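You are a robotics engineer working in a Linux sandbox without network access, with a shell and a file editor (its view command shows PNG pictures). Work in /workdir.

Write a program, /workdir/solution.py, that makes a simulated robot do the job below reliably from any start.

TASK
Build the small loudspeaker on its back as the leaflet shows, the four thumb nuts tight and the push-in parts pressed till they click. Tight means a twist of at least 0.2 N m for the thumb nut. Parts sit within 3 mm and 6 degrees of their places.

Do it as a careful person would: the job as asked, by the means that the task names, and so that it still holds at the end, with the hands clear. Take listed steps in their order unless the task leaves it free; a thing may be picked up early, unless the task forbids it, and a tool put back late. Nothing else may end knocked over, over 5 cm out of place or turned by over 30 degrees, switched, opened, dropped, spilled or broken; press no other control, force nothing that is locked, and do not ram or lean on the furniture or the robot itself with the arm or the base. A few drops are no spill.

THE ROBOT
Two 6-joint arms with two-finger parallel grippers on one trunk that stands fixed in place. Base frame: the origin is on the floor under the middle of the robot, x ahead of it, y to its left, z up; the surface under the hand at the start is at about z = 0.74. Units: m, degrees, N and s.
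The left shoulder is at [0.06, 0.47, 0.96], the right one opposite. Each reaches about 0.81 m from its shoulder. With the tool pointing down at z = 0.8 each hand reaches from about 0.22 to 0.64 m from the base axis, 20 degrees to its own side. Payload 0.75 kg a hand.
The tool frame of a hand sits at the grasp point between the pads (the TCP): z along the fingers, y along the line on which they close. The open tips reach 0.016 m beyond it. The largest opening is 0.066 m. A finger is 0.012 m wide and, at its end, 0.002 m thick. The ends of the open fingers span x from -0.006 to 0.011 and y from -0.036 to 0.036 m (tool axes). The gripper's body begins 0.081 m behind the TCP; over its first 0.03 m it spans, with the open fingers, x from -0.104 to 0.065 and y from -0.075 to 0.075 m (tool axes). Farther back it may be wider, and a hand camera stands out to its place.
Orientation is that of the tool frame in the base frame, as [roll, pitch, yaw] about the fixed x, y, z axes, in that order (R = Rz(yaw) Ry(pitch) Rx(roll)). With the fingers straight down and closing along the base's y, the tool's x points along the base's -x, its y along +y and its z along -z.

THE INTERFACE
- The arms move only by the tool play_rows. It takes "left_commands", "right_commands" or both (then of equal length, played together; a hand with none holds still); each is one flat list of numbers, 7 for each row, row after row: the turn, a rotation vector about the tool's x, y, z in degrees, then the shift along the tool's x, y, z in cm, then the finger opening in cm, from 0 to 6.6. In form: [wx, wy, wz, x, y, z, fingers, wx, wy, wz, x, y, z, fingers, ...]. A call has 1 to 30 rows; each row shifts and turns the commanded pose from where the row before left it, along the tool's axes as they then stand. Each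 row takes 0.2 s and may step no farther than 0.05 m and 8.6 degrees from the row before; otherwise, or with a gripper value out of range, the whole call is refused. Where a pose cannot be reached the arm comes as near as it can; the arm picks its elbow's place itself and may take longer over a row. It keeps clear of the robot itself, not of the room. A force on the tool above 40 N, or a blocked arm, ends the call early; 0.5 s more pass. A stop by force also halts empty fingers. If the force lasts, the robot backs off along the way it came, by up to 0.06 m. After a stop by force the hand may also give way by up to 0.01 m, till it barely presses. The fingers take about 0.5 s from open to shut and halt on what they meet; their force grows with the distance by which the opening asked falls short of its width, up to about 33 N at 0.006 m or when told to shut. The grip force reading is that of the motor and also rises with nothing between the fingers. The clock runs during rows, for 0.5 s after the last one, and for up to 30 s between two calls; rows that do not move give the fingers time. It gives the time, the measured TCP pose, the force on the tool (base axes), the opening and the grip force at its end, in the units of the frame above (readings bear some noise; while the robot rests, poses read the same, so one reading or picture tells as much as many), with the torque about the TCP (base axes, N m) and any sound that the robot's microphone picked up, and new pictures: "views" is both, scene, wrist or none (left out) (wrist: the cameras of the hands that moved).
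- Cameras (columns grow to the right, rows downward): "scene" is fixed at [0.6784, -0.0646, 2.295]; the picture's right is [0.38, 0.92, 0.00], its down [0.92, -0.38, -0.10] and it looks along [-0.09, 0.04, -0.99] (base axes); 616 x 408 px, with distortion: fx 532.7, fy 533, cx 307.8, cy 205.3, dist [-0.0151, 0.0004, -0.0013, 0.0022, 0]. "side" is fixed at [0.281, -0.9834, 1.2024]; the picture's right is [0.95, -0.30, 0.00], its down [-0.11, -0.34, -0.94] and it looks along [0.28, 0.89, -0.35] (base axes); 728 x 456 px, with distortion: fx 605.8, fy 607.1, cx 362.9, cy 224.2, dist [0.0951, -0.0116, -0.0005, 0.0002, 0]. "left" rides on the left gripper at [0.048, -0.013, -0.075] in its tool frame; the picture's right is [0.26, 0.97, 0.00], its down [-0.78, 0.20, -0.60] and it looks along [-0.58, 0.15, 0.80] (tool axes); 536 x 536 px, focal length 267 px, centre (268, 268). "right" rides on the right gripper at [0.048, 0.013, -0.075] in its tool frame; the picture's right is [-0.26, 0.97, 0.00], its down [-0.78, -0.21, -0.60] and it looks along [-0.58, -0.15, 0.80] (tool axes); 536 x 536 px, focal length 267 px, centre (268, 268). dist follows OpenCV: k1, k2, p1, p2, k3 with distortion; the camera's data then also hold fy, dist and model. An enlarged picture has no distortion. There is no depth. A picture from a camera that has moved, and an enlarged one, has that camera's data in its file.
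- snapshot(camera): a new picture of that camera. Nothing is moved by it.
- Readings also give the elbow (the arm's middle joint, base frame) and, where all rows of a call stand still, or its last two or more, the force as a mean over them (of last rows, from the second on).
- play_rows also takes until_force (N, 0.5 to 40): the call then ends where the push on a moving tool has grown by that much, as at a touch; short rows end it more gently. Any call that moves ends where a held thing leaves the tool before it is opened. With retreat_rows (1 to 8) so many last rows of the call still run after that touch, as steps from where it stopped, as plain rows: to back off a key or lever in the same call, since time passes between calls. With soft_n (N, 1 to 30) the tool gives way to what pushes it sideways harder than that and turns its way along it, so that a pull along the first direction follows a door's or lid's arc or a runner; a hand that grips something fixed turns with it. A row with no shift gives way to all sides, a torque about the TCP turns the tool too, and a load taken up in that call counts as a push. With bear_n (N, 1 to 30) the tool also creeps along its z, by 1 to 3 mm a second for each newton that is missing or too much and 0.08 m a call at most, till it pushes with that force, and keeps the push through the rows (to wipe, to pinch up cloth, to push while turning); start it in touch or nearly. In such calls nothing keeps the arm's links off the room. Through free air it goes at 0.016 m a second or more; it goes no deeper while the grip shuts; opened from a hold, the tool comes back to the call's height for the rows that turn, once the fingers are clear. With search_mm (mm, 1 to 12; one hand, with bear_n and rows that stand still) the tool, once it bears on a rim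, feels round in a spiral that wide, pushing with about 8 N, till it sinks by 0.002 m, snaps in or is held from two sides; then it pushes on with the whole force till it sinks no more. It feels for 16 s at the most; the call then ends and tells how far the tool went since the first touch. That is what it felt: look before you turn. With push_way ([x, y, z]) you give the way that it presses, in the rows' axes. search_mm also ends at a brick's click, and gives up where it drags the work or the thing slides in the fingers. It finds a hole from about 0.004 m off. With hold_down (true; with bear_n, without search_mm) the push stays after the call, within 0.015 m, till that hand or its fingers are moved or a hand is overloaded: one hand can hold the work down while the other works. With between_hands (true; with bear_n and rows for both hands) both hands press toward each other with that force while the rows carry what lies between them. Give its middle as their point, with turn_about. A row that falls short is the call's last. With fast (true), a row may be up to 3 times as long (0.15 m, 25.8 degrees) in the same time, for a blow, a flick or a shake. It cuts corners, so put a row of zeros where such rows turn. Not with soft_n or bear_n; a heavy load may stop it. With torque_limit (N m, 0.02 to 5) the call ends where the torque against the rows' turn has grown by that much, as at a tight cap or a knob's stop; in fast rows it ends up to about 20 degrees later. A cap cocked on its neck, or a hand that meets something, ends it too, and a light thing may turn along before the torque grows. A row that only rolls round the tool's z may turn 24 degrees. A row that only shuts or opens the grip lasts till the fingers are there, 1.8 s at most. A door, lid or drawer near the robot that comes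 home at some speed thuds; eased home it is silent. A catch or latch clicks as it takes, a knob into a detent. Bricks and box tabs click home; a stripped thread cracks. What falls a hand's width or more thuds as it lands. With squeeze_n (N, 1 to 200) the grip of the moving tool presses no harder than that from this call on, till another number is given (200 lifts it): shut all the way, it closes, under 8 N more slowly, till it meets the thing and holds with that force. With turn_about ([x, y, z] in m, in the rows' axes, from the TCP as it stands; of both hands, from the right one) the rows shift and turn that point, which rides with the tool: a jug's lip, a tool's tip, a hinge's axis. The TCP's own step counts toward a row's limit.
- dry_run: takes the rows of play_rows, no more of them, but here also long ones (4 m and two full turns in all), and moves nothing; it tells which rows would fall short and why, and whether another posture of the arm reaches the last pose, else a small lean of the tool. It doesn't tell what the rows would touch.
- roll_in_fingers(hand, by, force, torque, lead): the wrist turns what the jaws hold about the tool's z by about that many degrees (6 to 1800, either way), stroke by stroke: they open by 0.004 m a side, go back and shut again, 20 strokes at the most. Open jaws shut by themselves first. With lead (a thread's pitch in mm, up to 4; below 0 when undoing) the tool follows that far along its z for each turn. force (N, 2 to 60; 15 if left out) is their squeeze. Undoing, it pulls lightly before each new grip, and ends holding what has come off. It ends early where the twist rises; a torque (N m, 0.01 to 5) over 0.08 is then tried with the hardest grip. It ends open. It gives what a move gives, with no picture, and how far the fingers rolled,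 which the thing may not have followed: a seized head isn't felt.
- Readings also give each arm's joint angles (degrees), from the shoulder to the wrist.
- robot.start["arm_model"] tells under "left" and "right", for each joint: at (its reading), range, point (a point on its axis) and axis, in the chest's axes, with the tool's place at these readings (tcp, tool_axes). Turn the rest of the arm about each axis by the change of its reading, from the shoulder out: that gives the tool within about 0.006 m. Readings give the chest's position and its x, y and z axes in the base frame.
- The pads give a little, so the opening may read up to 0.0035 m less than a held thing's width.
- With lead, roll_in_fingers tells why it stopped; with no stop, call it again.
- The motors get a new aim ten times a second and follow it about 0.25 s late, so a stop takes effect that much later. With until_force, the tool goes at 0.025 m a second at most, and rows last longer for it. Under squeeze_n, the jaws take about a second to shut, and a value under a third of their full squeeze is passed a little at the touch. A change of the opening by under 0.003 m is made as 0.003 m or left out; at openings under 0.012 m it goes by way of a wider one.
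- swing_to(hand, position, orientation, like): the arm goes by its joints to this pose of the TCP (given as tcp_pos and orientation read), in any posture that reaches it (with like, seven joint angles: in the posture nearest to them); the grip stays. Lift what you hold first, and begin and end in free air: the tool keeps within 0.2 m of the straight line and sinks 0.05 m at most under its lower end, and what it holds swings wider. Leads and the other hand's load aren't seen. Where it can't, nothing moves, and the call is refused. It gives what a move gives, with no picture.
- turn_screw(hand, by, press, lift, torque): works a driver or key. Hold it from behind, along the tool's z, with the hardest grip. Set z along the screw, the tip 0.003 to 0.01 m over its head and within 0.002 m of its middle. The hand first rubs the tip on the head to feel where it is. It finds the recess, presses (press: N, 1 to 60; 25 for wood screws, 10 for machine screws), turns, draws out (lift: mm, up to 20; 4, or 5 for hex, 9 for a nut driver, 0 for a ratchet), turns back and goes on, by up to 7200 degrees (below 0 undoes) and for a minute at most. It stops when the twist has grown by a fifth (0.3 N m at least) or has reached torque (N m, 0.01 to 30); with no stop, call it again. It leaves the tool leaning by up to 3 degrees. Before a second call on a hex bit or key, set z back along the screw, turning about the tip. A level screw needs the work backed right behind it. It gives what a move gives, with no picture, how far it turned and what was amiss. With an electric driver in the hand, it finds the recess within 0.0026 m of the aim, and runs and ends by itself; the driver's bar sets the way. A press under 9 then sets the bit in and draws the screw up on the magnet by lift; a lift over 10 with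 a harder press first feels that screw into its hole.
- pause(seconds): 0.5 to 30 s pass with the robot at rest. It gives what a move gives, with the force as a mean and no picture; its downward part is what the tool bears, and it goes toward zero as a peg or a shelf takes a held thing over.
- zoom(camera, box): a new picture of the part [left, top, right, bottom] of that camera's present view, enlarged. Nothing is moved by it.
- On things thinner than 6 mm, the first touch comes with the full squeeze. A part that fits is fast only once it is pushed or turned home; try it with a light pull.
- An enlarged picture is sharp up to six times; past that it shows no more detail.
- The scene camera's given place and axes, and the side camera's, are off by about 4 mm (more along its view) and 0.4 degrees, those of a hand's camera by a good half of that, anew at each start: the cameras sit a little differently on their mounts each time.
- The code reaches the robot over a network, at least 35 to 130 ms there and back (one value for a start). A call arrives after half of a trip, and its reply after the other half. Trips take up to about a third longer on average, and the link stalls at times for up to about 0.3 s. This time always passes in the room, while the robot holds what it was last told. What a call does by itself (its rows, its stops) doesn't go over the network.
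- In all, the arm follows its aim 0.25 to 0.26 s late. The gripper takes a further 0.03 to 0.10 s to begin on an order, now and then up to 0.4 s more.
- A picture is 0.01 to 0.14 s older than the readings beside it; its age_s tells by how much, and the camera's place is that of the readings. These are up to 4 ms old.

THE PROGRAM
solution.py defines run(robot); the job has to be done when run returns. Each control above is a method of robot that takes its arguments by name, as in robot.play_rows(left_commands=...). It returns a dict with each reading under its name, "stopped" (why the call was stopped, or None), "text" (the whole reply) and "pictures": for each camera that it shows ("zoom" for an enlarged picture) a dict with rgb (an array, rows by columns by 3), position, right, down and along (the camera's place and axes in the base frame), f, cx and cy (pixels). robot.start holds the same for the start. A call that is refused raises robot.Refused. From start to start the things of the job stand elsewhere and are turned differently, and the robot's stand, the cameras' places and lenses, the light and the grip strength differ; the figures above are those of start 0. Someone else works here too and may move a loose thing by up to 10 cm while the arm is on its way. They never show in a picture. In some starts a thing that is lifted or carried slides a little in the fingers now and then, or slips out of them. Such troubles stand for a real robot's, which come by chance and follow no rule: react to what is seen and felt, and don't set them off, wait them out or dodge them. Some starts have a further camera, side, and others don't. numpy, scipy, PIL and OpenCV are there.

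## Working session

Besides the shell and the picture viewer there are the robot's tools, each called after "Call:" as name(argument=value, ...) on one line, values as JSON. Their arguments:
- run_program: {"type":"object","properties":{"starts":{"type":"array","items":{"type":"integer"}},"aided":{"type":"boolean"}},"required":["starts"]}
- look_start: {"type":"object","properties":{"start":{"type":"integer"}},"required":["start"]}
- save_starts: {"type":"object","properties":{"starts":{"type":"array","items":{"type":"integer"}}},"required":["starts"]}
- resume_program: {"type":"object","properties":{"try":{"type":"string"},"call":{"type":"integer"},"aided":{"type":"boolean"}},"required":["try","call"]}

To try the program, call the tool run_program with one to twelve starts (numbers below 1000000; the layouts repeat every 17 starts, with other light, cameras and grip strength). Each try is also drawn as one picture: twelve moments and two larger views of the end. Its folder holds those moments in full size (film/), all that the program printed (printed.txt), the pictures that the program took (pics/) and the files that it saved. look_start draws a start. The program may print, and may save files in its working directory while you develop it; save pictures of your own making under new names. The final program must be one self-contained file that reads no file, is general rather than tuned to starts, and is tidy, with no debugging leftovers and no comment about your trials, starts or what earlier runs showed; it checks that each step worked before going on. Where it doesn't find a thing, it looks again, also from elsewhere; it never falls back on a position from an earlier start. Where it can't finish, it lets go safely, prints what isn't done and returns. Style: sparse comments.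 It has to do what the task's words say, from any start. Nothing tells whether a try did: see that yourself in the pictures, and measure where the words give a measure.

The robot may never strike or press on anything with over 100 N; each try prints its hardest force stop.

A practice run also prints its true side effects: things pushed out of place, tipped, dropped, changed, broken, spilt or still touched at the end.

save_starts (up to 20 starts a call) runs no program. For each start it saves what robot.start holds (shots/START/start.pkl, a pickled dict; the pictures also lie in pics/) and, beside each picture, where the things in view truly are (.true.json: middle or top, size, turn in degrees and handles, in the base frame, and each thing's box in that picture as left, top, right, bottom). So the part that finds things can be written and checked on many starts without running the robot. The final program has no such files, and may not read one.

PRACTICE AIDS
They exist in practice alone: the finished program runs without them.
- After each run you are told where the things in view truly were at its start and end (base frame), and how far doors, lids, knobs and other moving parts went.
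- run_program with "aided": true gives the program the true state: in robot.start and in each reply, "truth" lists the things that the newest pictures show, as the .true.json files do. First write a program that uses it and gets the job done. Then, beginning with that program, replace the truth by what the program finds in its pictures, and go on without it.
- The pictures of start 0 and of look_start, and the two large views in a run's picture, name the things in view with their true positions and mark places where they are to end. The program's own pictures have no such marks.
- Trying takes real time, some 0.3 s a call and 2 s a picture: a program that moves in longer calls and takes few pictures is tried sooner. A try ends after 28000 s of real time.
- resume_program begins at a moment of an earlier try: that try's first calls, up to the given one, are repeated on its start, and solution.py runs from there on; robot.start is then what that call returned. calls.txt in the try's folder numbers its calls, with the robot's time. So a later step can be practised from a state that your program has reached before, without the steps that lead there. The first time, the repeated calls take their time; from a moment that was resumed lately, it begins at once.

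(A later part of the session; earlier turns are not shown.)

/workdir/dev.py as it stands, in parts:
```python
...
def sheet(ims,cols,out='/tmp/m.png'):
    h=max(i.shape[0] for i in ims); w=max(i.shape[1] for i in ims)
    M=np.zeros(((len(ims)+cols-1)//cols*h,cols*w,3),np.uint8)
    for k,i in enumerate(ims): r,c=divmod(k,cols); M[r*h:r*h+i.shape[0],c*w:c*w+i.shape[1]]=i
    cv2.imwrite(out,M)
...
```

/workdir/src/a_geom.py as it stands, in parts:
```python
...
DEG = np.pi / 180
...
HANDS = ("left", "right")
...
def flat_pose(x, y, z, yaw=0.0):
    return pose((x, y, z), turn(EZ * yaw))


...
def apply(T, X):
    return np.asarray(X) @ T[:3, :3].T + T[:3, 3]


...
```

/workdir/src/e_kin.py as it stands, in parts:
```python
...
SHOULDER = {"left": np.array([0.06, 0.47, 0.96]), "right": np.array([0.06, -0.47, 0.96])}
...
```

```bash
cd /workdir && cat src/d_view.py src/e_kin.py
```

```text
# ---------------------------------------------------------------- seeing

class View:
    """A picture with the pose of its camera (x right, y down, z along)."""

    def __init__(self, picture, camera=None):
        self.rgb = picture["rgb"].astype(np.float32)
        self.f, self.centre = float(picture["f"]), np.array([picture["cx"], picture["cy"]]) - 0.5
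        self.size = np.array(self.rgb.shape[1::-1])
        self.camera = camera_pose(picture) if camera is None else camera
        self.fingers = []

    def project(self, X):
        q = (np.asarray(X) - self.camera[:3, 3]) @ self.camera[:3, :3]
        return q[..., :2] / np.maximum(q[..., 2:], 1e-3) * self.f + self.centre, q[..., 2]

    def rays(self, uv):
        return np.c_[(uv - self.centre) / self.f, np.ones(len(uv))] @ self.camera[:3, :3].T

    def on_plane(self, uv, z):
        rays = self.rays(np.reshape(uv, (-1, 2)))
        return self.camera[:3, 3] + rays * (z - self.camera[2, 3]) / np.minimum(rays[:, 2:], -1e-3)

    def inside(self, uv, margin=3):
        return ((uv > margin) & (uv < self.size - 1 - margin)).all(-1)

    def render(self, uv, bodies):
        """Depth, expected colour and index of the body (-1: none) seen at these pixels."""
        rays = self.rays(uv)
        depth, colour, owner = np.full(len(uv), np.inf), np.tile(np.float64(WOOD), (len(uv), 1)), np.full(len(uv), -1)
        for k, (shape, T) in enumerate(bodies):
            d, c, n = shape.cast(apply(inv(T), self.camera[:3, 3]), rays @ T[:3, :3])
            hit = d < depth
            depth[hit], owner[hit] = d[hit], k
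            colour[hit] = c[hit] * (0.6 + 0.4 * np.clip(n[hit] @ T[2, :3], 0, 1))[:, None]
        return depth, colour, owner

    def edges(self, shape, T, others=(), pitch=4.0):
        """The visible edges of a shape: points in its frame, normals in the picture, expected colour steps."""
        eye = apply(inv(T), self.camera[:3, 3])
        P, tangent = shape.outline(eye, lambda p: pitch * norm(p - eye) / self.f)
        uv, z = self.project(apply(T, P))
        along = self.project(apply(T, P + 1e-4 * tangent))[0] - uv
        keep = self.inside(uv) & (z > 0.02) & (np.linalg.norm(along, axis=1) * z / self.f > 2e-5)
        P, uv, z, normal = P[keep], uv[keep], z[keep], unit(along[keep])[:, ::-1] * (1, -1)
        probes = np.vstack([uv + k * normal for k in (-0.15, 0.15, -1.2, 1.2)])
        depth, colour, owner = (a.reshape(4, len(P), *a.shape[1:])
                                for a in self.render(probes, [(shape, T), *others, *self.fingers]))
        slack = np.maximum(1.5 * MM, 2.5 * z / self.f)
        close, far = colour[1] - colour[0], colour[3] - colour[2]
        strength = np.linalg.norm(far, axis=1) / np.linalg.norm(colour[2] + colour[3], axis=1) * 2
        keep = ((depth[:2].min(0) > z - slack) & (owner[:2] == 0).any(0) & (strength > 0.15)
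                & ((owner[2:] <= 0) | (depth[2:] > z - slack)).all(0) & ((close * far).sum(1) > 0.3 * (far * far).sum(1)))
        return P[keep], normal[keep], unit(far[keep])

    def response(self, uv, normal, step, reach, blur):
        """How well the picture matches the expected colour steps, along each normal."""
        s = np.arange(-reach - 1.0, reach + 1.1, 0.5)
        image = cv2.GaussianBlur(self.rgb, (0, 0), blur)
        profile = 0
        for side in (-1.2, 0, 1.2):
            at = (uv + side * normal[:, ::-1] * (1, -1))[:, None] + s[:, None] * normal[:, None]
            profile = profile + cv2.remap(image, at.astype(np.float32), None, cv2.INTER_LINEAR,
                                          borderMode=cv2.BORDER_REPLICATE) / 3
        change = profile[:, 4:] - profile[:, :-4]
        size = np.linalg.norm(change, axis=2)
        agree = np.einsum("nsc,nc->ns", change, step) / (size + 1e-6)
        mean = unit(profile[:, 4:] + profile[:, :-4])
        hue = np.linalg.norm(change - mean * (change * mean).sum(2, keepdims=True), axis=2)
        return s[2:-2], size * np.clip(agree + 0.1, 0, 1) + hue, np.linalg.norm(profile[:, 2:-2], axis=2)

    def candidates(self, uv, normal, step, reach, blur):
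        """For each edge point the few best places along its normal, and how distinct they are (0 to 1)."""
        s, score, bright = self.response(uv, normal, step, reach, blur)
        a, b, c = score[:, :-2], score[:, 1:-1], score[:, 2:]
        peak = np.where((b >= a) & (b > c), b / (bright[:, 1:-1] * 0.06 + 6) * max(1, blur), 0)
        rows, best = np.arange(len(uv))[:, None], np.argsort(-peak, axis=1)[:, :4]
        fine = 0.25 * (a - c) / np.minimum(a - 2 * b + c, -1e-6)
        peak = peak[rows, best]
        return (s[1:-1] + np.clip(fine, -0.25, 0.25))[rows, best], np.clip(peak - 0.45, 0, None) / (peak + 0.3)

    def jacobian(self, X, origin, normal):
        """Change of the edges' places along their normals with a nudge of the body."""
        q = (X - self.camera[:3, 3]) @ self.camera[:3, :3]
        g = (np.c_[normal, -(normal * q[:, :2]).sum(1) / q[:, 2]] * self.f / q[:, 2:]) @ self.camera[:3, :3].T
        return np.c_[g, np.cross(X - origin, g)]

    def coarse(self, shape, T, others, reach):
        """Slides a shape across the picture, by up to reach pixels, to where its edges match best."""
        P, normal, step = self.edges(shape, T, others)
        if len(P) < 8:
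            return T, 0.0
        pick = np.linspace(0, len(P) - 1, min(len(P), 150)).astype(int)
        (uv, z), normal, step = self.project(apply(T, P[pick])), normal[pick], step[pick]
        grid = float(np.clip(np.ptp(uv, axis=0).max() / 45, 1, 4))
        image = cv2.GaussianBlur(self.rgb, (0, 0), 0.8 * grid)
        scale = (np.linalg.norm(image, axis=2, keepdims=True) * 0.06 + 6) / grid * 4
        gx, gy = (cv2.Sobel(image, -1, dx, 1 - dx) / scale for dx in (1, 0))
        s = np.arange(-(reach // grid), reach // grid + 1) * grid
        shifts = np.stack(np.meshgrid(s, s), -1).reshape(-1, 2)
        shifts = shifts[np.linalg.norm(shifts, axis=1) <= reach]
        at = (uv[None] + shifts[:, None]).astype(np.float32)
        ax, ay = ((cv2.remap(g, at, None, cv2.INTER_LINEAR) * step).sum(2) for g in (gx, gy))
        across = ax * normal[:, 0] + ay * normal[:, 1]
        score = (np.clip(across, 0, None) ** 3 / (np.hypot(ax, ay) ** 3 + 0.8 * np.hypot(ax, ay) ** 2 + 0.05)).mean(1)
        k = np.argmax(score * (1 - 0.15 * (shifts ** 2).sum(1) / reach ** 2))
        return shifted(T, self.camera[:3, :2] @ shifts[k] * np.median(z) / self.f), float(score[k])

    def fit(self, shape, prior, cov, others=(), start=None, reach=8):
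        """Fits a shape's edges to the picture, given a prior pose and its covariance."""
        T = prior if start is None else start
        firm = np.linalg.inv(cov)
        for reach in [r for r in (16, 8, 4) if r <= reach] + [2.5, 2]:
            P, normal, step = self.edges(shape, T, others)
            if len(P) < 8:
                return Fit(prior, np.zeros((6, 6)), 0.0, 0)
            seen = self.project(apply(T, P))[0]
            places, distinct = self.candidates(seen, normal, step, int(reach + 1), max(0.7, reach / 8))
            for width in np.geomspace(reach * 0.7, max(reach * 0.25, 0.7), 5):
                X = apply(T, P)
                miss = places - ((self.project(X)[0] - seen) * normal).sum(1)[:, None]
                vote = distinct / (1 + (miss / width) ** 2) ** 2
                rows, k = np.arange(len(P)), vote.argmax(1)
                miss, J = miss[rows, k], self.jacobian(X, T[:3, 3], normal)
                weight = vote[rows, k] / (width ** 2 + len(P) / 150)
                info = (J.T * weight) @ J
                T = nudged(T, np.linalg.solve(info + firm, J.T @ (weight * miss) - firm @ offset(T, prior)))
        good = np.clip(2.5 * distinct, 0, 1) * (np.abs(places - (places[rows, k] - miss)[:, None]) < 1.2)
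        return Fit(T, info, float(good.max(1).mean()), len(P))


class Fit:
    def __init__(self, T, info, quality, count):
        self.pose, self.info, self.quality, self.count = T, info, quality, count


def camera_pose(picture):
    axes = np.array([picture["right"], picture["down"], picture["along"]], float).T
    return pose(picture["position"], Rotation.from_matrix(axes).as_matrix())


# ---------------------------------------------------------------- arm kinematics

SHOULDER = {"left": np.array([0.06, 0.47, 0.96]), "right": np.array([0.06, -0.47, 0.96])}
UPPER, FORE, WRIST = np.array([0.06, 0.0, 0.3]), 0.3, 0.1997
AXES = (EZ, EY, EY, EX, EY, EX)
HAND_AXES = np.array([[0.0, 0, 1], [0, 1, 0], [-1, 0, 0]])
LIMITS = np.radians([[-170, -100, -84, -170, -100, -170], [170, 69, 84, 170, 122, 170]])


def forward(side, q):
    """Tool pose and its Jacobian for joint angles q (the elbow reads 0 at a right angle)."""
    p, R, points, axes = SHOULDER[side], np.eye(3), [], []
    for angle, axis, link in zip(q, AXES, (0 * EX, UPPER, FORE * EX, 0 * EX, WRIST * EX, 0 * EX)):
        points.append(p)
        axes.append(R @ axis)
        R = R @ turn(axis * angle)
        p = p + R @ link
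    return pose(p, R @ HAND_AXES), np.c_[np.cross(axes, p - np.array(points)), axes].T


def inverse(side, T):
    """Joint angles for a tool pose, with the arm stretched toward it if it is too far."""
    w = T[:3, 3] - WRIST * T[:3, 2] - SHOULDER[side]
    upper, far = norm(UPPER), norm(w)
    lift = np.arccos(np.clip((upper ** 2 + far ** 2 - FORE ** 2) / (2 * upper * far), -1, 1))
    bend = np.arccos(np.clip((far ** 2 - upper ** 2 - FORE ** 2) / (2 * upper * FORE), -1, 1))
    slope = np.arctan2(w[2], norm(w[:2])) + lift
    heading, shoulder = bearing(w), np.arctan2(UPPER[2], UPPER[0]) - slope
    M = (turn(EZ * heading) @ turn(EY * (bend - slope))).T @ T[:3, :3] @ HAND_AXES.T
    return np.array([heading, shoulder, bend - slope - shoulder, np.arctan2(M[1, 0], -M[2, 0]),
                     np.arccos(np.clip(M[0, 0], -1, 1)), np.arctan2(M[0, 1], M[0, 2])])
```

```bash
cd /workdir && cat dev.py dev_models.py lib0.py; cat solution.py | head -150
```

```text
import pickle,json,glob,os,sys,time
for f in ['src/a_geom.py','src/b_shape.py','dev_models.py','src/c_parts.py','src/d_view.py','src/e_kin.py']: exec(open('/workdir/'+f).read())
np.set_printoptions(precision=2, suppress=True, linewidth=200)
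KIND={'speaker cabinet':'cabinet','damping block':'block','speaker baffle':'baffle','crossover board':'board','thumb nut':'nut','woofer':'woofer','tweeter':'tweeter','bass vent':'vent','level knob':'knob'}
def loadpic(f):
    p=json.load(open(f[:-3]+'json')); p['rgb']=cv2.imread(f)[:,:,::-1].copy(); return p
def truepose(t):
    k=KIND[t['name']]; c=np.array(t['centre'])
    if k=='vent' and t['tilt']>45:
        R=turn(EZ*(t['yaw']+180)*DEG)@turn(EY*t['tilt']*DEG); return pose(c-R[:,2]*.0255,R)
    return flat_pose(c[0],c[1],c[2]-t['size'][2]/2 if k=='baffle' else t['foot_top_z'][0],t['yaw']*DEG)
def finger_hulls(gap):
    out=[]
    for s in(-1,1):
        pts=[(x,s*(gap*500+y),z) for z,xs,ys in((17,(-5,10),(-1,3)),(-42,(-27,31),(2,29)),(-80,(-22,26),(3,29))) for x in xs for y in ys]
        out.append(Hull(np.array(pts)*MM))
    return out
def draw(v,items,scale=1,crop=None):
    im=cv2.resize(v.rgb.astype(np.uint8)[:,:,::-1],None,fx=scale,fy=scale,interpolation=cv2.INTER_CUBIC).copy()
    U=[]
    for shape,T,others in items:
        P,n,st=v.edges(shape,T,others)
        if len(P)==0: continue
        uv=v.project(apply(T,P))[0]; pl,di=v.candidates(uv,n,st,3,.7); ok=((np.abs(pl)<1.2)*di).max(1)>.2
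        U.append((uv+.5)*scale)
        for u,o in zip((uv+.5)*scale-.5,ok): cv2.circle(im,tuple(int(x) for x in u*16),14,(0,255,0) if o else (255,0,255),-1,cv2.LINE_AA,4)
    if crop and not U: return cv2.resize(im,(crop,crop))
    if crop and U:
        U=np.vstack(U); c=(U.min(0)+U.max(0))/2; w=np.ptp(U,axis=0).max()*.6+10
        s=crop/2/w; im=cv2.warpAffine(im,np.array([[s,0,crop/2-s*c[0]],[0,s,crop/2-s*c[1]]]),(crop,crop),flags=cv2.INTER_AREA)
    return im
def sheet(ims,cols,out='/tmp/m.png'):
    h=max(i.shape[0] for i in ims); w=max(i.shape[1] for i in ims)
    M=np.zeros(((len(ims)+cols-1)//cols*h,cols*w,3),np.uint8)
    for k,i in enumerate(ims): r,c=divmod(k,cols); M[r*h:r*h+i.shape[0],c*w:c*w+i.shape[1]]=i
    cv2.imwrite(out,M)
def tcp(r,h): return pose(r[h+'_tcp_pos'],Rotation.from_euler('xyz',r[h+'_orientation'],degrees=True).as_matrix())
def run_views(d):
    """yield (index, camera name, picture, last reading)"""
    L=pickle.load(open(d+'/log.pkl','rb')); fs=sorted(glob.glob(d+'/pics/*.png')); last=L[0][2]
    J={f:json.load(open(f[:-3]+'json')) for f in fs}
    for i,(n,kw,r) in enumerate(L):
        if 'left_tcp_pos' in r: last=r
        for c,p in r['pictures'].items():
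            for f in fs:
                if f.endswith(c+'.png') and np.allclose(J[f]['position'],p['position']) and J[f]['cx']==p['cx'] and J[f]['age_s']==p['age_s']:
                    yield i,kw.get('camera',c),f,last,L[0][2]; break
from scipy.spatial import cKDTree
def bundle(kind,views,poses,cov,iters=(5,5,4,3,2,2),fixed=(),priors=None):
    par=dict(PAR[kind]); keys=[k for k in par if k not in fixed]; par0=dict(par); priors=priors or list(poses)
    for reach in iters:
        s=make(kind,par); S=[make(kind,{**par,k:par[k]+1e-3}) for k in keys]
        Hs=np.eye(len(keys))*.05; gs=np.array([par0[k]-par[k] for k in keys])*.05; Q=[]
        for i,v in enumerate(views):
            F=v.fit(s,priors[i],cov,start=poses[i],reach=4); T=poses[i]=F.pose; Q.append(F.quality)
            P,n,st=v.edges(s,T)
            if len(P)<8: continue
            X=apply(T,P); pl,di=v.candidates(v.project(X)[0],n,st,int(reach*v.zoom+1),.7*v.zoom**.5)
            vote=di/(1+(pl/(reach*.5*v.zoom))**2)**2; k=vote.argmax(1); rows=np.arange(len(P)); miss=pl[rows,k]; w=vote[rows,k]
            J=v.jacobian(X,T[:3,3],n); eye=apply(inv(T),v.camera[:3,3]); pit=lambda p:4.0*norm(p-eye)/v.f
            idx=cKDTree(s.outline(eye,pit)[0]).query(P)[1]; N0=len(s.outline(eye,pit)[0])
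            K=[]
            for s2 in S:
                O=s2.outline(eye,pit)[0]; dP=(O[idx] if len(O)==N0 else O[cKDTree(O).query(P)[1]])-P
                dP[np.linalg.norm(dP,axis=1)>5e-6]=0
                K.append(((dP/1e-3)@T[:3,:3].T*J[:,:3]).sum(1))
            K=np.array(K).T; A=(J.T*w)@J+np.linalg.inv(cov); B=(J.T*w)@K; Ai=np.linalg.inv(A)
            Hs+=(K.T*w)@K-B.T@Ai@B; gs+=K.T@(w*miss)-B.T@Ai@(J.T@(w*miss))
        d=np.linalg.solve(Hs,gs)
        for k,x in zip(keys,d): par[k]+=np.clip(x,-2,2)
    print(kind,'q',round(np.mean(Q),2),', '.join(f'{k}={par[k]:.2f}' for k in par))
    return par
View.zoom=1
def rect(v,T,z,x0,x1,y0,y1,k=5,grid=10):
    X,Y=np.meshgrid(np.arange(x0,x1,1/k),np.arange(y1,y0,-1/k))
    uv=v.project(apply(T,np.stack([X,Y,0*X+z],-1)*MM))[0].astype(np.float32)
    im=cv2.remap(v.rgb.astype(np.uint8)[:,:,::-1],uv,None,cv2.INTER_CUBIC)
    return im
def gridon(im,x0,x1,y0,y1,k,grid=10):
    for x in range(int(np.ceil(x0/grid))*grid,int(x1),grid):
        for y in range(int(np.ceil(y0/grid))*grid,int(y1),grid): cv2.circle(im,(int((x-x0)*k),int((y1-y)*k)),1,(255,255,0),-1)
        cv2.putText(im,str(x),(int((x-x0)*k)-10,10),0,.35,(255,255,255))
    for y in range(int(np.ceil(y0/grid))*grid,int(y1),grid): cv2.putText(im,str(y),(0,int((y1-y)*k)+4),0,.35,(255,255,255))
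    return im
def scene_view(p):
    if 'dist' in p:
        K=np.array([[p['f'],0,p['cx']-.5],[0,p['fy'],p['cy']-.5],[0,0,1]]); K2=K.copy(); K2[1,1]=p['f']
        p=dict(p,rgb=cv2.undistort(p['rgb'],K,np.array(p['dist'],float),None,K2))
    return View(p)
WOOD, PLY, WALNUT, SLATE = (185, 140, 85), (175, 132, 80), (85, 58, 48), (72, 70, 75)
STEEL, BRASS, COPPER, RED = (215, 210, 200), (205, 145, 25), (150, 70, 25), (185, 52, 38)
GREEN, YELLOW, WHITE, FOAM = (55, 110, 62), (220, 170, 45), (225, 208, 185), (165, 150, 132)
BLACK, DARK, CONE, ALLOY = (55, 51, 49), (22, 20, 17), (138, 143, 124), (190, 182, 170)
CORNERS = list(itertools.product((-1, 1), repeat=2))
PAR=dict(
cabinet=dict(t=11.6,H=72,fl=10.3,cb=14,cbh=71.6,sx=114,sy=64,sr=2.4,tx=-50,tl=53.5,tw=44,tr=3.5,th=5.5,px=72.2,pdx=28,pdy=19.6,pr=4.5,ph=6.8,pinr=2.2,pinh=7.4),
baffle=dict(t=12,sx=114,sy=64,sr=3.7,wx=-50,wr=44,tx=56,tr=18,vx=31,vy=50,vr=14.5,kx=105,kr=3,nr=5.5,nh=2),
board=dict(l=72,w=55,t=2,hx=28,hy=-19.6,hr=3,cr=15.7,cz=23,ch=25,br=2,wr=14.5,capx=-26,capy=13,capr=5,caph=12,rx=28,ry=10.5,rl=7,rw=24,rh=7),
block=dict(l=50,w=41,h=24),
nut=dict(r=13.2,b=3.5,br=10,hr=3,H=14),
woofer=dict(mr=29,mh=14,br=42,fz=39,ft=6,cr=34,cz=43,sr=41,pr=11,pz=60,pr2=7,pz2=68,pb=40),
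tweeter=dict(br=17.5,fz=21,R=25,ir=23.5,H=32,ch=31,dr=11,dz=27.5),
vent=dict(r=14,fz=42,ir=11,ir2=14,r0=12.5,z0=3,R=17,H=51),
knob=dict(r0=8.5,z0=10.5,r1=8,r2=7.8,H=19),
)
class D(dict): __getattr__=dict.__getitem__
def make(kind,p=None):
    p=D(p or PAR[kind]); s=Shape()
    if kind=='cabinet':
        s.box((0,0),(260-2*p.t,160-2*p.t),(0,p.fl),PLY)
        for k in(-1,1):
            s.box((0,k*(80-p.t/2)),(260,p.t),(0,p.H),WALNUT).box((k*(130-p.t/2),0),(p.t,160-2*p.t),(0,p.H),WALNUT)
            s.box((p.tx+k*(p.tl+p.tr)/2,0),(p.tr,2*p.tw+3*p.tr),(p.fl,p.fl+p.th),PLY)
        for k in(-1,0,1): s.box((p.tx,k*(p.tw+p.tr)),(p.tl,p.tr),(p.fl,p.fl+p.th),PLY)
        for i,j in CORNERS:
            s.box((i*(130-p.t-p.cb/2),j*(80-p.t-p.cb/2)),(p.cb,p.cb),(p.fl,p.cbh),PLY)
            s.lathe((i*p.sx,j*p.sy),(p.sr,p.cbh,STEEL),(p.sr,90,STEEL),(0,91,None))
            c=(p.px+i*p.pdx,j*p.pdy)
            s.lathe(c,(p.pr,p.fl,WHITE),(p.pr,p.fl+p.ph,WHITE),(0,p.fl+p.ph,None))
            if j<0: s.lathe(c,(p.pinr,p.fl+p.ph,WHITE),(p.pinr,p.fl+p.ph+p.pinh,WHITE),(0,p.fl+p.ph+p.pinh,None))
    if kind=='baffle':
        s.box((0,0),(260,160),(0,p.t),SLATE,[(i*p.sx,j*p.sy,p.sr) for i,j in CORNERS]+[(p.wx,0,p.wr),(p.tx,0,p.tr),(p.vx,p.vy,p.vr),(p.vx,-p.vy,p.vr)])
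        s.lathe((p.kx,0),(p.nr,p.t,STEEL),(p.nr,p.t+p.nh,STEEL),(p.kr,p.t+p.nh,STEEL),(p.kr,24,STEEL),(0,24,None))
    if kind=='board':
        s.box((0,0),(p.l,p.w),(0,p.t),GREEN,[(p.hx,p.hy,p.hr),(-p.hx,p.hy,p.hr)])
        s.lathe((0,0),(p.cr,p.t,BLACK),(p.cr,p.t+p.br,BLACK),(p.wr,p.t+p.br,COPPER),(p.wr,p.cz,BLACK),(p.cr,p.cz,BLACK),(p.cr,p.ch,BLACK),(0,p.ch,None))
        s.lathe((p.capx,p.capy),(p.capr,p.t,YELLOW),(p.capr,p.t+p.caph,YELLOW),(0,p.t+p.caph,None))
        s.box((p.rx,p.ry),(p.rl,p.rw),(p.t,p.t+p.rh),WHITE)
    if kind=='block': s.box((0,0),(p.l,p.w),(0,p.h),FOAM)
    if kind=='nut': s.lathe((0,0),(p.br,0,BLACK),(p.br,p.b,BLACK),(p.r,p.b,BRASS),(p.r,p.H,BRASS),(p.hr,p.H,BLACK),(p.hr,0,None))
    if kind=='woofer': s.lathe((0,0),(p.mr,0,BLACK),(p.mr,p.mh,BLACK),(p.br,p.fz,BLACK),(54,p.fz,BLACK),(54,p.fz+p.ft,BLACK),(p.sr,p.fz+p.ft,DARK),(p.cr,p.cz,CONE),(p.pr,p.pb,COPPER),(p.pr,p.pz,COPPER),(p.pr2,p.pz2,COPPER),(0,71,None))
    if kind=='tweeter': s.lathe((0,0),(p.br,0,(150,120,80)),(p.br,p.fz,BLACK),(p.R,p.fz,(200,160,110)),(p.R,p.ch,ALLOY),(p.ir,p.H,ALLOY),(p.dr,p.dz,BLACK),(0,p.dz+2,None))
    if kind=='vent': s.lathe((0,0),(p.ir,0,RED),(p.r0,0,RED),(p.r,p.z0,RED),(p.r,p.fz,RED),(p.R,p.fz,RED),(p.R,p.H,RED),(p.ir2,p.H,(90,20,12)),(p.ir,0,None))
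    if kind=='knob': s.lathe((0,0),(p.r0,0,(95,78,60)),(p.r1,p.z0,WHITE),(p.r2,p.H,WHITE),(0,p.H,None))
    return s
import numpy as np, cv2, pickle, time
from scipy.spatial.transform import Rotation as Rot
np.set_printoptions(precision=4, suppress=True, linewidth=200)
def pose(r,h):
    return np.array(r[h+'_tcp_pos']), Rot.from_euler('xyz',r[h+'_orientation'],degrees=True).as_matrix()
DOWN=np.diag([-1.,1,-1])
def Rz(a): return Rot.from_euler('z',a,degrees=True).as_matrix()
def Ry(a): return Rot.from_euler('y',a,degrees=True).as_matrix()
def Rx(a): return Rot.from_euler('x',a,degrees=True).as_matrix()
class Arm:
    def __init__(s,robot,h):
        s.robot=robot; s.h=h; s.r=robot.start
        s.p,s.R=pose(s.r,h); s.g=6.6
    def rows(s,p,R,g,step=0.04,ang=8):
        rv=Rot.from_matrix(s.R.T@R).as_rotvec(degrees=True)
        n=max(1,int(np.ceil(max(np.linalg.norm(p-s.p)/step,np.linalg.norm(rv)/ang))))
        out=[]; Rk=s.R.copy()
        for k in range(n):
            out.append([*(rv/n),*(Rk.T@(p-s.p)/n*100),g])
            Rk=Rk@Rot.from_rotvec(rv/n,degrees=True).as_matrix()
        return out
    def go(s,p=None,R=None,g=None,step=0.04,hold=0,**kw):
        p=s.p if p is None else np.array(p,float); R=s.R if R is None else R; g=s.g if g is None else g
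        rows=s.rows(p,R,g,step)+[[0,0,0,0,0,0,g]]*hold
        for i in range(0,len(rows),30):
            s.r=s.robot.play_rows(**{s.h+'_commands':[float(x) for r in rows[i:i+30] for x in r]},**kw)
        s.p,s.R,s.g=p,R,g
        return s.r
    def show(s,tag=''):
        p,R=pose(s.r,s.h)
        print(tag,'t',s.r['time_s'],'cmd',s.p,'err mm',((p-s.p)*1000).round(1),'rot',Rot.from_matrix(R@s.R.T).as_rotvec(degrees=True).round(1),'F',s.r[s.h+'_ft_force'],'gap',s.r[s.h+'_finger_gap'],s.r['stopped'])
class Log:
    def __init__(s,robot):
        s.robot=robot; s.start=robot.start; s.Refused=robot.Refused; s.L=[('start',{},s.strip(robot.start))]
    def strip(s,r):
        d={k:v for k,v in r.items() if k!='pictures'}
        d['pictures']={c:{k:v for k,v in p.items() if k!='rgb'} for c,p in r['pictures'].items()}
        return d
    def __getattr__(s,n):
        def f(**kw):
            r=getattr(s.robot,n)(**kw); s.L.append((n,kw,s.strip(r))); return r
        return f
    def save(s): pickle.dump(s.L,open('log.pkl','wb'))
def things(r,name): return [t for t in r['truth'] if t['name']==name]
SH={'left':np.array([.06,.47,.96]),'right':np.array([.06,-.47,.96])}
def heading(h,p): return np.degrees(np.arctan2(p[1]-SH[h][1],p[0]-SH[h][0]))
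def proj(P,X):
    q=(np.asarray(X)-P['position'])@np.array([P['right'],P['down'],P['along']]).T
    return q[...,:2]/q[...,2:]*P['f']+[P['cx'],P['cy']], q[...,2]
def zoom_at(robot,cam,P,X,size):
    u,d=proj(P,X); H,W=P['rgb'].shape[:2]; w=min(max(size/d*P["f"]/2,H/12),H/2-1)
    l=int(np.clip(u[0]-w*W/H,0,W-2*w*W/H)); t=int(np.clip(u[1]-w,0,H-2*w))
    return robot.zoom(camera=cam,box=[l,t,int(l+2*w*W/H),int(t+2*w)])
"""Builds the small loudspeaker: board, damping blocks, baffle, thumb nuts, drivers, vents, knob."""
import itertools

import cv2
import numpy as np
from scipy.spatial import ConvexHull
from scipy.spatial.transform import Rotation

MM = 0.001
DEG = np.pi / 180
TABLE = 0.74
EX, EY, EZ = np.eye(3)
DOWN = np.diag([-1.0, 1.0, -1.0])
HANDS = ("left", "right")


class Trouble(Exception):
    """A step did not work out."""


# ---------------------------------------------------------------- geometry

def norm(v):
    return float(np.linalg.norm(v))


def unit(v):
    return v / (np.linalg.norm(v, axis=-1, keepdims=True) + 1e-12)


def wrap(a, period=2 * np.pi):
    return (a + period / 2) % period - period / 2


def turn(v):
    return cv2.Rodrigues(np.asarray(v, float))[0]


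def turn_of(R):
    return Rotation.from_matrix(R).as_rotvec()


def pose(p=(0, 0, 0), R=np.eye(3)):
    T = np.eye(4)
    T[:3, :3], T[:3, 3] = R, p
    return T


def flat_pose(x, y, z, yaw=0.0):
    return pose((x, y, z), turn(EZ * yaw))


def inv(T):
    return pose(-T[:3, :3].T @ T[:3, 3], T[:3, :3].T)


def apply(T, X):
    return np.asarray(X) @ T[:3, :3].T + T[:3, 3]


def nudged(T, x):
    """T shifted by x[:3] and turned about its own origin by x[3:], both along the outer axes."""
    return pose(T[:3, 3] + x[:3], turn(x[3:]) @ T[:3, :3])


def shifted(T, d):
    return pose(T[:3, 3] + d, T[:3, :3])


def offset(T, base):
    return np.r_[T[:3, 3] - base[:3, 3], turn_of(T[:3, :3] @ base[:3, :3].T)]


def bearing(v):
    return float(np.arctan2(v[1], v[0]))


def level(angle):
    return np.array([np.cos(angle), np.sin(angle), 0.0])


def angle_between(a, b):
    return float(np.arccos(np.clip(unit(a) @ unit(b), -1, 1)))


def turn_onto(a, b):
    return turn(unit(np.cross(a, b)) * angle_between(a, b))


def skew(v):
    return np.array([[0, -v[2], v[1]], [v[2], 0, -v[0]], [-v[1], v[0], 0]])


def spread(*sigmas):
    """Covariance of a pose from three sigmas in mm and three in degrees."""
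    return np.diag(np.square(np.array(sigmas) * [MM, MM, MM, DEG, DEG, DEG]))


# ---------------------------------------------------------------- arm kinematics

SHOULDER = {"left": np.array([0.06, 0.47, 0.96]), "right": np.array([0.06, -0.47, 0.96])}
UPPER, FORE, WRIST = np.array([0.06, 0.0, 0.3]), 0.3, 0.1997
AXES = (EZ, EY, EY, EX, EY, EX)
HAND_AXES = np.array([[0.0, 0, 1], [0, 1, 0], [-1, 0, 0]])
LIMITS = np.radians([[-170, -100, -84, -170, -100, -170], [170, 69, 84, 170, 122, 170]])


def forward(side, q):
    """Tool pose and its Jacobian for joint angles q (the elbow reads 0 at a right angle)."""
    p, R, points, axes = SHOULDER[side], np.eye(3), [], []
    for angle, axis, link in zip(q, AXES, (0 * EX, UPPER, FORE * EX, 0 * EX, WRIST * EX, 0 * EX)):
        points.append(p)
        axes.append(R @ axis)
        R = R @ turn(axis * angle)
        p = p + R @ link
    return pose(p, R @ HAND_AXES), np.c_[np.cross(axes, p - np.array(points)), axes].T


def inverse(side, T):
    """Joint angles for a tool pose, with the arm stretched toward it if it is too far."""
    w = T[:3, 3] - WRIST * T[:3, 2] - SHOULDER[side]
    upper, far = norm(UPPER), norm(w)
    lift = np.arccos(np.clip((upper ** 2 + far ** 2 - FORE ** 2) / (2 * upper * far), -1, 1))
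    bend = np.arccos(np.clip((far ** 2 - upper ** 2 - FORE ** 2) / (2 * upper * FORE), -1, 1))
    slope = np.arctan2(w[2], norm(w[:2])) + lift
    heading, shoulder = bearing(w), np.arctan2(UPPER[2], UPPER[0]) - slope
    M = (turn(EZ * heading) @ turn(EY * (bend - slope))).T @ T[:3, :3] @ HAND_AXES.T
    return np.array([heading, shoulder, bend - slope - shoulder, np.arctan2(M[1, 0], -M[2, 0]),
                     np.arccos(np.clip(M[0, 0], -1, 1)), np.arctan2(M[0, 1], M[0, 2])])

import numpy as np, cv2, pickle, time
from scipy.spatial.transform import Rotation as Rot
np.set_printoptions(precision=4, suppress=True, linewidth=200)
def rpose(r,h):
    return np.array(r[h+'_tcp_pos']), Rot.from_euler('xyz',r[h+'_orientation'],degrees=True).as_matrix()
DOWN=np.diag([-1.,1,-1])
def Rz(a): return Rot.from_euler('z',a,degrees=True).as_matrix()
def Ry(a): return Rot.from_euler('y',a,degrees=True).as_matrix()
def Rx(a): return Rot.from_euler('x',a,degrees=True).as_matrix()
class Arm:
    def __init__(s,robot,h):
        s.robot=robot; s.h=h; s.r=robot.start
        s.p,s.R=rpose(s.r,h); s.g=6.6
    def rows(s,p,R,g,step=0.04,ang=8):
        rv=Rot.from_matrix(s.R.T@R).as_rotvec(degrees=True)
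        n=max(1,int(np.ceil(max(np.linalg.norm(p-s.p)/step,np.linalg.norm(rv)/ang))))
        out=[]; Rk=s.R.copy()
        for k in range(n):
            out.append([*(rv/n),*(Rk.T@(p-s.p)/n*100),g])
            Rk=Rk@Rot.from_rotvec(rv/n,degrees=True).as_matrix()
```

View /workdir/start0/pics/000_scene.png

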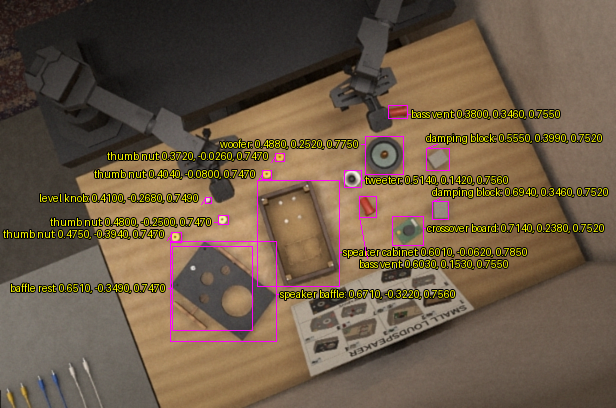

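View /workdir/start0/pics/000_left.png

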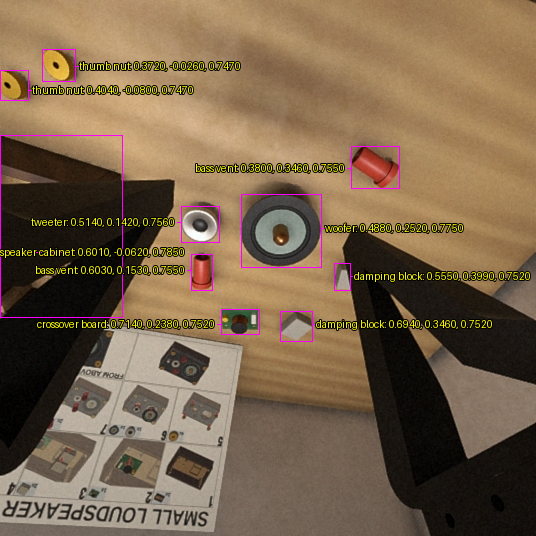

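```bash
cd /workdir && ls runs runs/* | head -100; cat shots/0/pics/000_scene.true.json | head -c 3000; cat shots/0/pics/000_left.json
```

```text
runs:
002_start0
003_start0
004_start1
004_start13
004_start3
005_start7
006_start14
007_start13

runs/002_start0:
calls.txt
film
film.png
pics
printed.txt
solution.py

runs/003_start0:
calls.txt
film
film.png
pics
printed.txt
solution.py

runs/004_start1:
calls.txt
film
film.png
log.pkl
pics
printed.txt
solution.py

runs/004_start13:
calls.txt
film
film.png
log.pkl
pics
printed.txt
solution.py

runs/004_start3:
calls.txt
film
film.png
log.pkl
pics
printed.txt
solution.py

runs/005_start7:
calls.txt
film
film.png
pics
printed.txt
solution.py

runs/006_start14:
calls.txt
film
film.png
log.pkl
pics
printed.txt
solution.py

runs/007_start13:
calls.txt
film
film.png
log.pkl
pics
printed.txt
solution.py
{"time_s": 0.0, "things": [{"name": "speaker cabinet", "centre": [0.601, -0.062, 0.785], "size": [0.26, 0.16, 0.091], "yaw": 175.0, "tilt": 0, "foot_top_z": [0.74, 0.831], "box": [257, 180, 339, 286]}, {"name": "damping block", "centre": [0.555, 0.399, 0.752], "size": [0.05, 0.041, 0.024], "yaw": 102.0, "tilt": 0, "foot_top_z": [0.74, 0.764], "box": [426, 148, 449, 170]}, {"name": "damping block", "centre": [0.694, 0.346, 0.752], "size": [0.05, 0.041, 0.024], "yaw": -21.0, "tilt": 0, "foot_top_z": [0.74, 0.764], "box": [432, 201, 448, 219]}, {"name": "speaker baffle", "centre": [0.671, -0.322, 0.756], "size": [0.26, 0.16, 0.024], "yaw": -149.0, "tilt": 2, "foot_top_z": [0.74, 0.772], "box": [170, 241, 276, 341]}, {"name": "crossover board", "centre": [0.714, 0.238, 0.752], "size": [0.072, 0.055, 0.025], "yaw": 103.0, "tilt": 0, "foot_top_z": [0.74, 0.765], "box": [392, 216, 423, 245]}, {"name": "thumb nut", "centre": [0.48, -0.25,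 0.747], "size": [0.027, 0.027, 0.014], "yaw": -178.0, "tilt": 0, "foot_top_z": [0.74, 0.754], "box": [218, 215, 228, 224]}, {"name": "thumb nut", "centre": [0.404, -0.08, 0.747], "size": [0.027, 0.027, 0.014], "yaw": 170.0, "tilt": 0, "foot_top_z": [0.74, 0.754], "box": [262, 170, 271, 179]}, {"name": "thumb nut", "centre": [0.475, -0.394, 0.747], "size": [0.027, 0.027, 0.014], "yaw": -180.0, "tilt": 0, "foot_top_z": [0.74, 0.754], "box": [171, 232, 181, 242]}, {"name": "thumb nut", "centre": [0.372, -0.026, 0.747], "size": [0.027, 0.027, 0.014], "yaw": -150.0, "tilt": 0, "foot_top_z": [0.74, 0.754], "box": [275, 153, 284, 161]}, {"name": "woofer", "centre": [0.488, 0.252, 0.775], "size": [0.108, 0.108, 0.071], "yaw": -1.0, "tilt": 0, "foot_top_z": [0.74, 0.811], "box": [365, 136, 403, 174]}, {"name": "tweeter", "centre": [0.514, 0.142, 0.756], "size": [0.05, 0.05, 0.032], "yaw": 87.0, "tilt": 0, "foot_top_z": [0.74, 0.772], "box": [344, 170, 361, 187]}, {"name": "bass vent", "centre": [0.603, 0.153, 0.755], "size": [0.034, 0.034, 0.051], "yaw": -173.0, "tilt": 85, "foot_top_z": [0.736, 0.775], "box": [359, 196, 376, 217]}, {"name": "bass vent", "centre": [0.38, 0.346, 0.755], "size": [0.034, 0.034, 0.051], "yaw": -105.0, "tilt": 85, "foot_top_z": [0.736, 0.775], "box": [388, 105, 407, 118]}, {"name": "level knob", "centre": [0.41, -0.268, 0.749], "size": [0.017, 0.017, 0.019], "yaw": 12.0, "tilt": 0, "foot_top_z": [0.74, 0.759], "box": [205, 197, 211, 203]}, {"name": "baffle rest", "centre": [0.651, -0.349, 0.747], "size": [0.213, 0.12, 0.014], "yaw": -61.0, "tilt": 0, "foot_top_z": [0.74, 0.754], "box": [172, 246, 252, 330]}]}{"position": [0.3213, 0.1851, 1.1102], "right": [-0.2536, 0.9672, 0.0117], "down": [0.7829, 0.1981, 0.5897], "along": [0.5681, 0.1587, -0.8075],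 "f": 267.4, "cx": 268.0, "cy": 268.0, "age_s": 0.038}
```

```bash
cd /workdir && cat > t9.py <<'EOF'
exec(open('dev.py').read())
ims=[]
for s in range(17):
    th={}
    for f in glob.glob(f'shots/{s}/pics/*.true.json'):
        for t in json.load(open(f))['things']: th[(t['name'],tuple(t['centre']))]=t
    k=430; W,H=int(1.3*k),int(.8*k); im=np.full((H,W,3),255,np.uint8)
    P=lambda p:(int((.65-p[1])*k),int((.92-p[0])*k))
    for h in HANDS:
        for r,c in((.57,(0,160,0)),(.69,(0,180,255))): cv2.circle(im,P(SHOULDER[h]),int(r*k),c,1)
    cv2.line(im,P((.19,1)),P((.19,-1)),(0,0,0))
    for t in th.values():
        c=np.array(t['centre']); n=t['name']; sz=t['size']
        col={'speaker cabinet':(0,60,130),'speaker baffle':(60,60,60),'baffle rest':(200,200,0),'damping block':(150,150,150),'crossover board':(0,150,0),'thumb nut':(0,190,230),'woofer':(0,0,0),'tweeter':(200,0,0),'bass vent':(0,0,255),'level knob':(255,0,255)}.get(n,(200,100,200))
        if n in('thumb nut','woofer','tweeter','level knob'): cv2.circle(im,P(c),int(sz[0]/2*k),col,2); continue
        if n=='bass vent': sz=[.051,.034]
        T=flat_pose(*c,t['yaw']*DEG)
        pts=np.array([P(apply(T,[i*sz[0]/2,j*sz[1]/2,0])) for i,j in((1,1),(1,-1),(-1,-1),(-1,1))])
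        cv2.polylines(im,[pts],True,col,2)
        if n in('speaker cabinet','speaker baffle'): cv2.circle(im,P(apply(T,[-.05,0,0])),int(.045*k),col,1)
        if n=='speaker baffle': cv2.putText(im,str(t['tilt']),P(c),0,.5,(0,0,0))
    cv2.putText(im,str(s),(5,20),0,.7,(0,0,0),2); ims.append(im)
sheet(ims,4)
EOF
python3 t9.py
```

```text
(no output)
```

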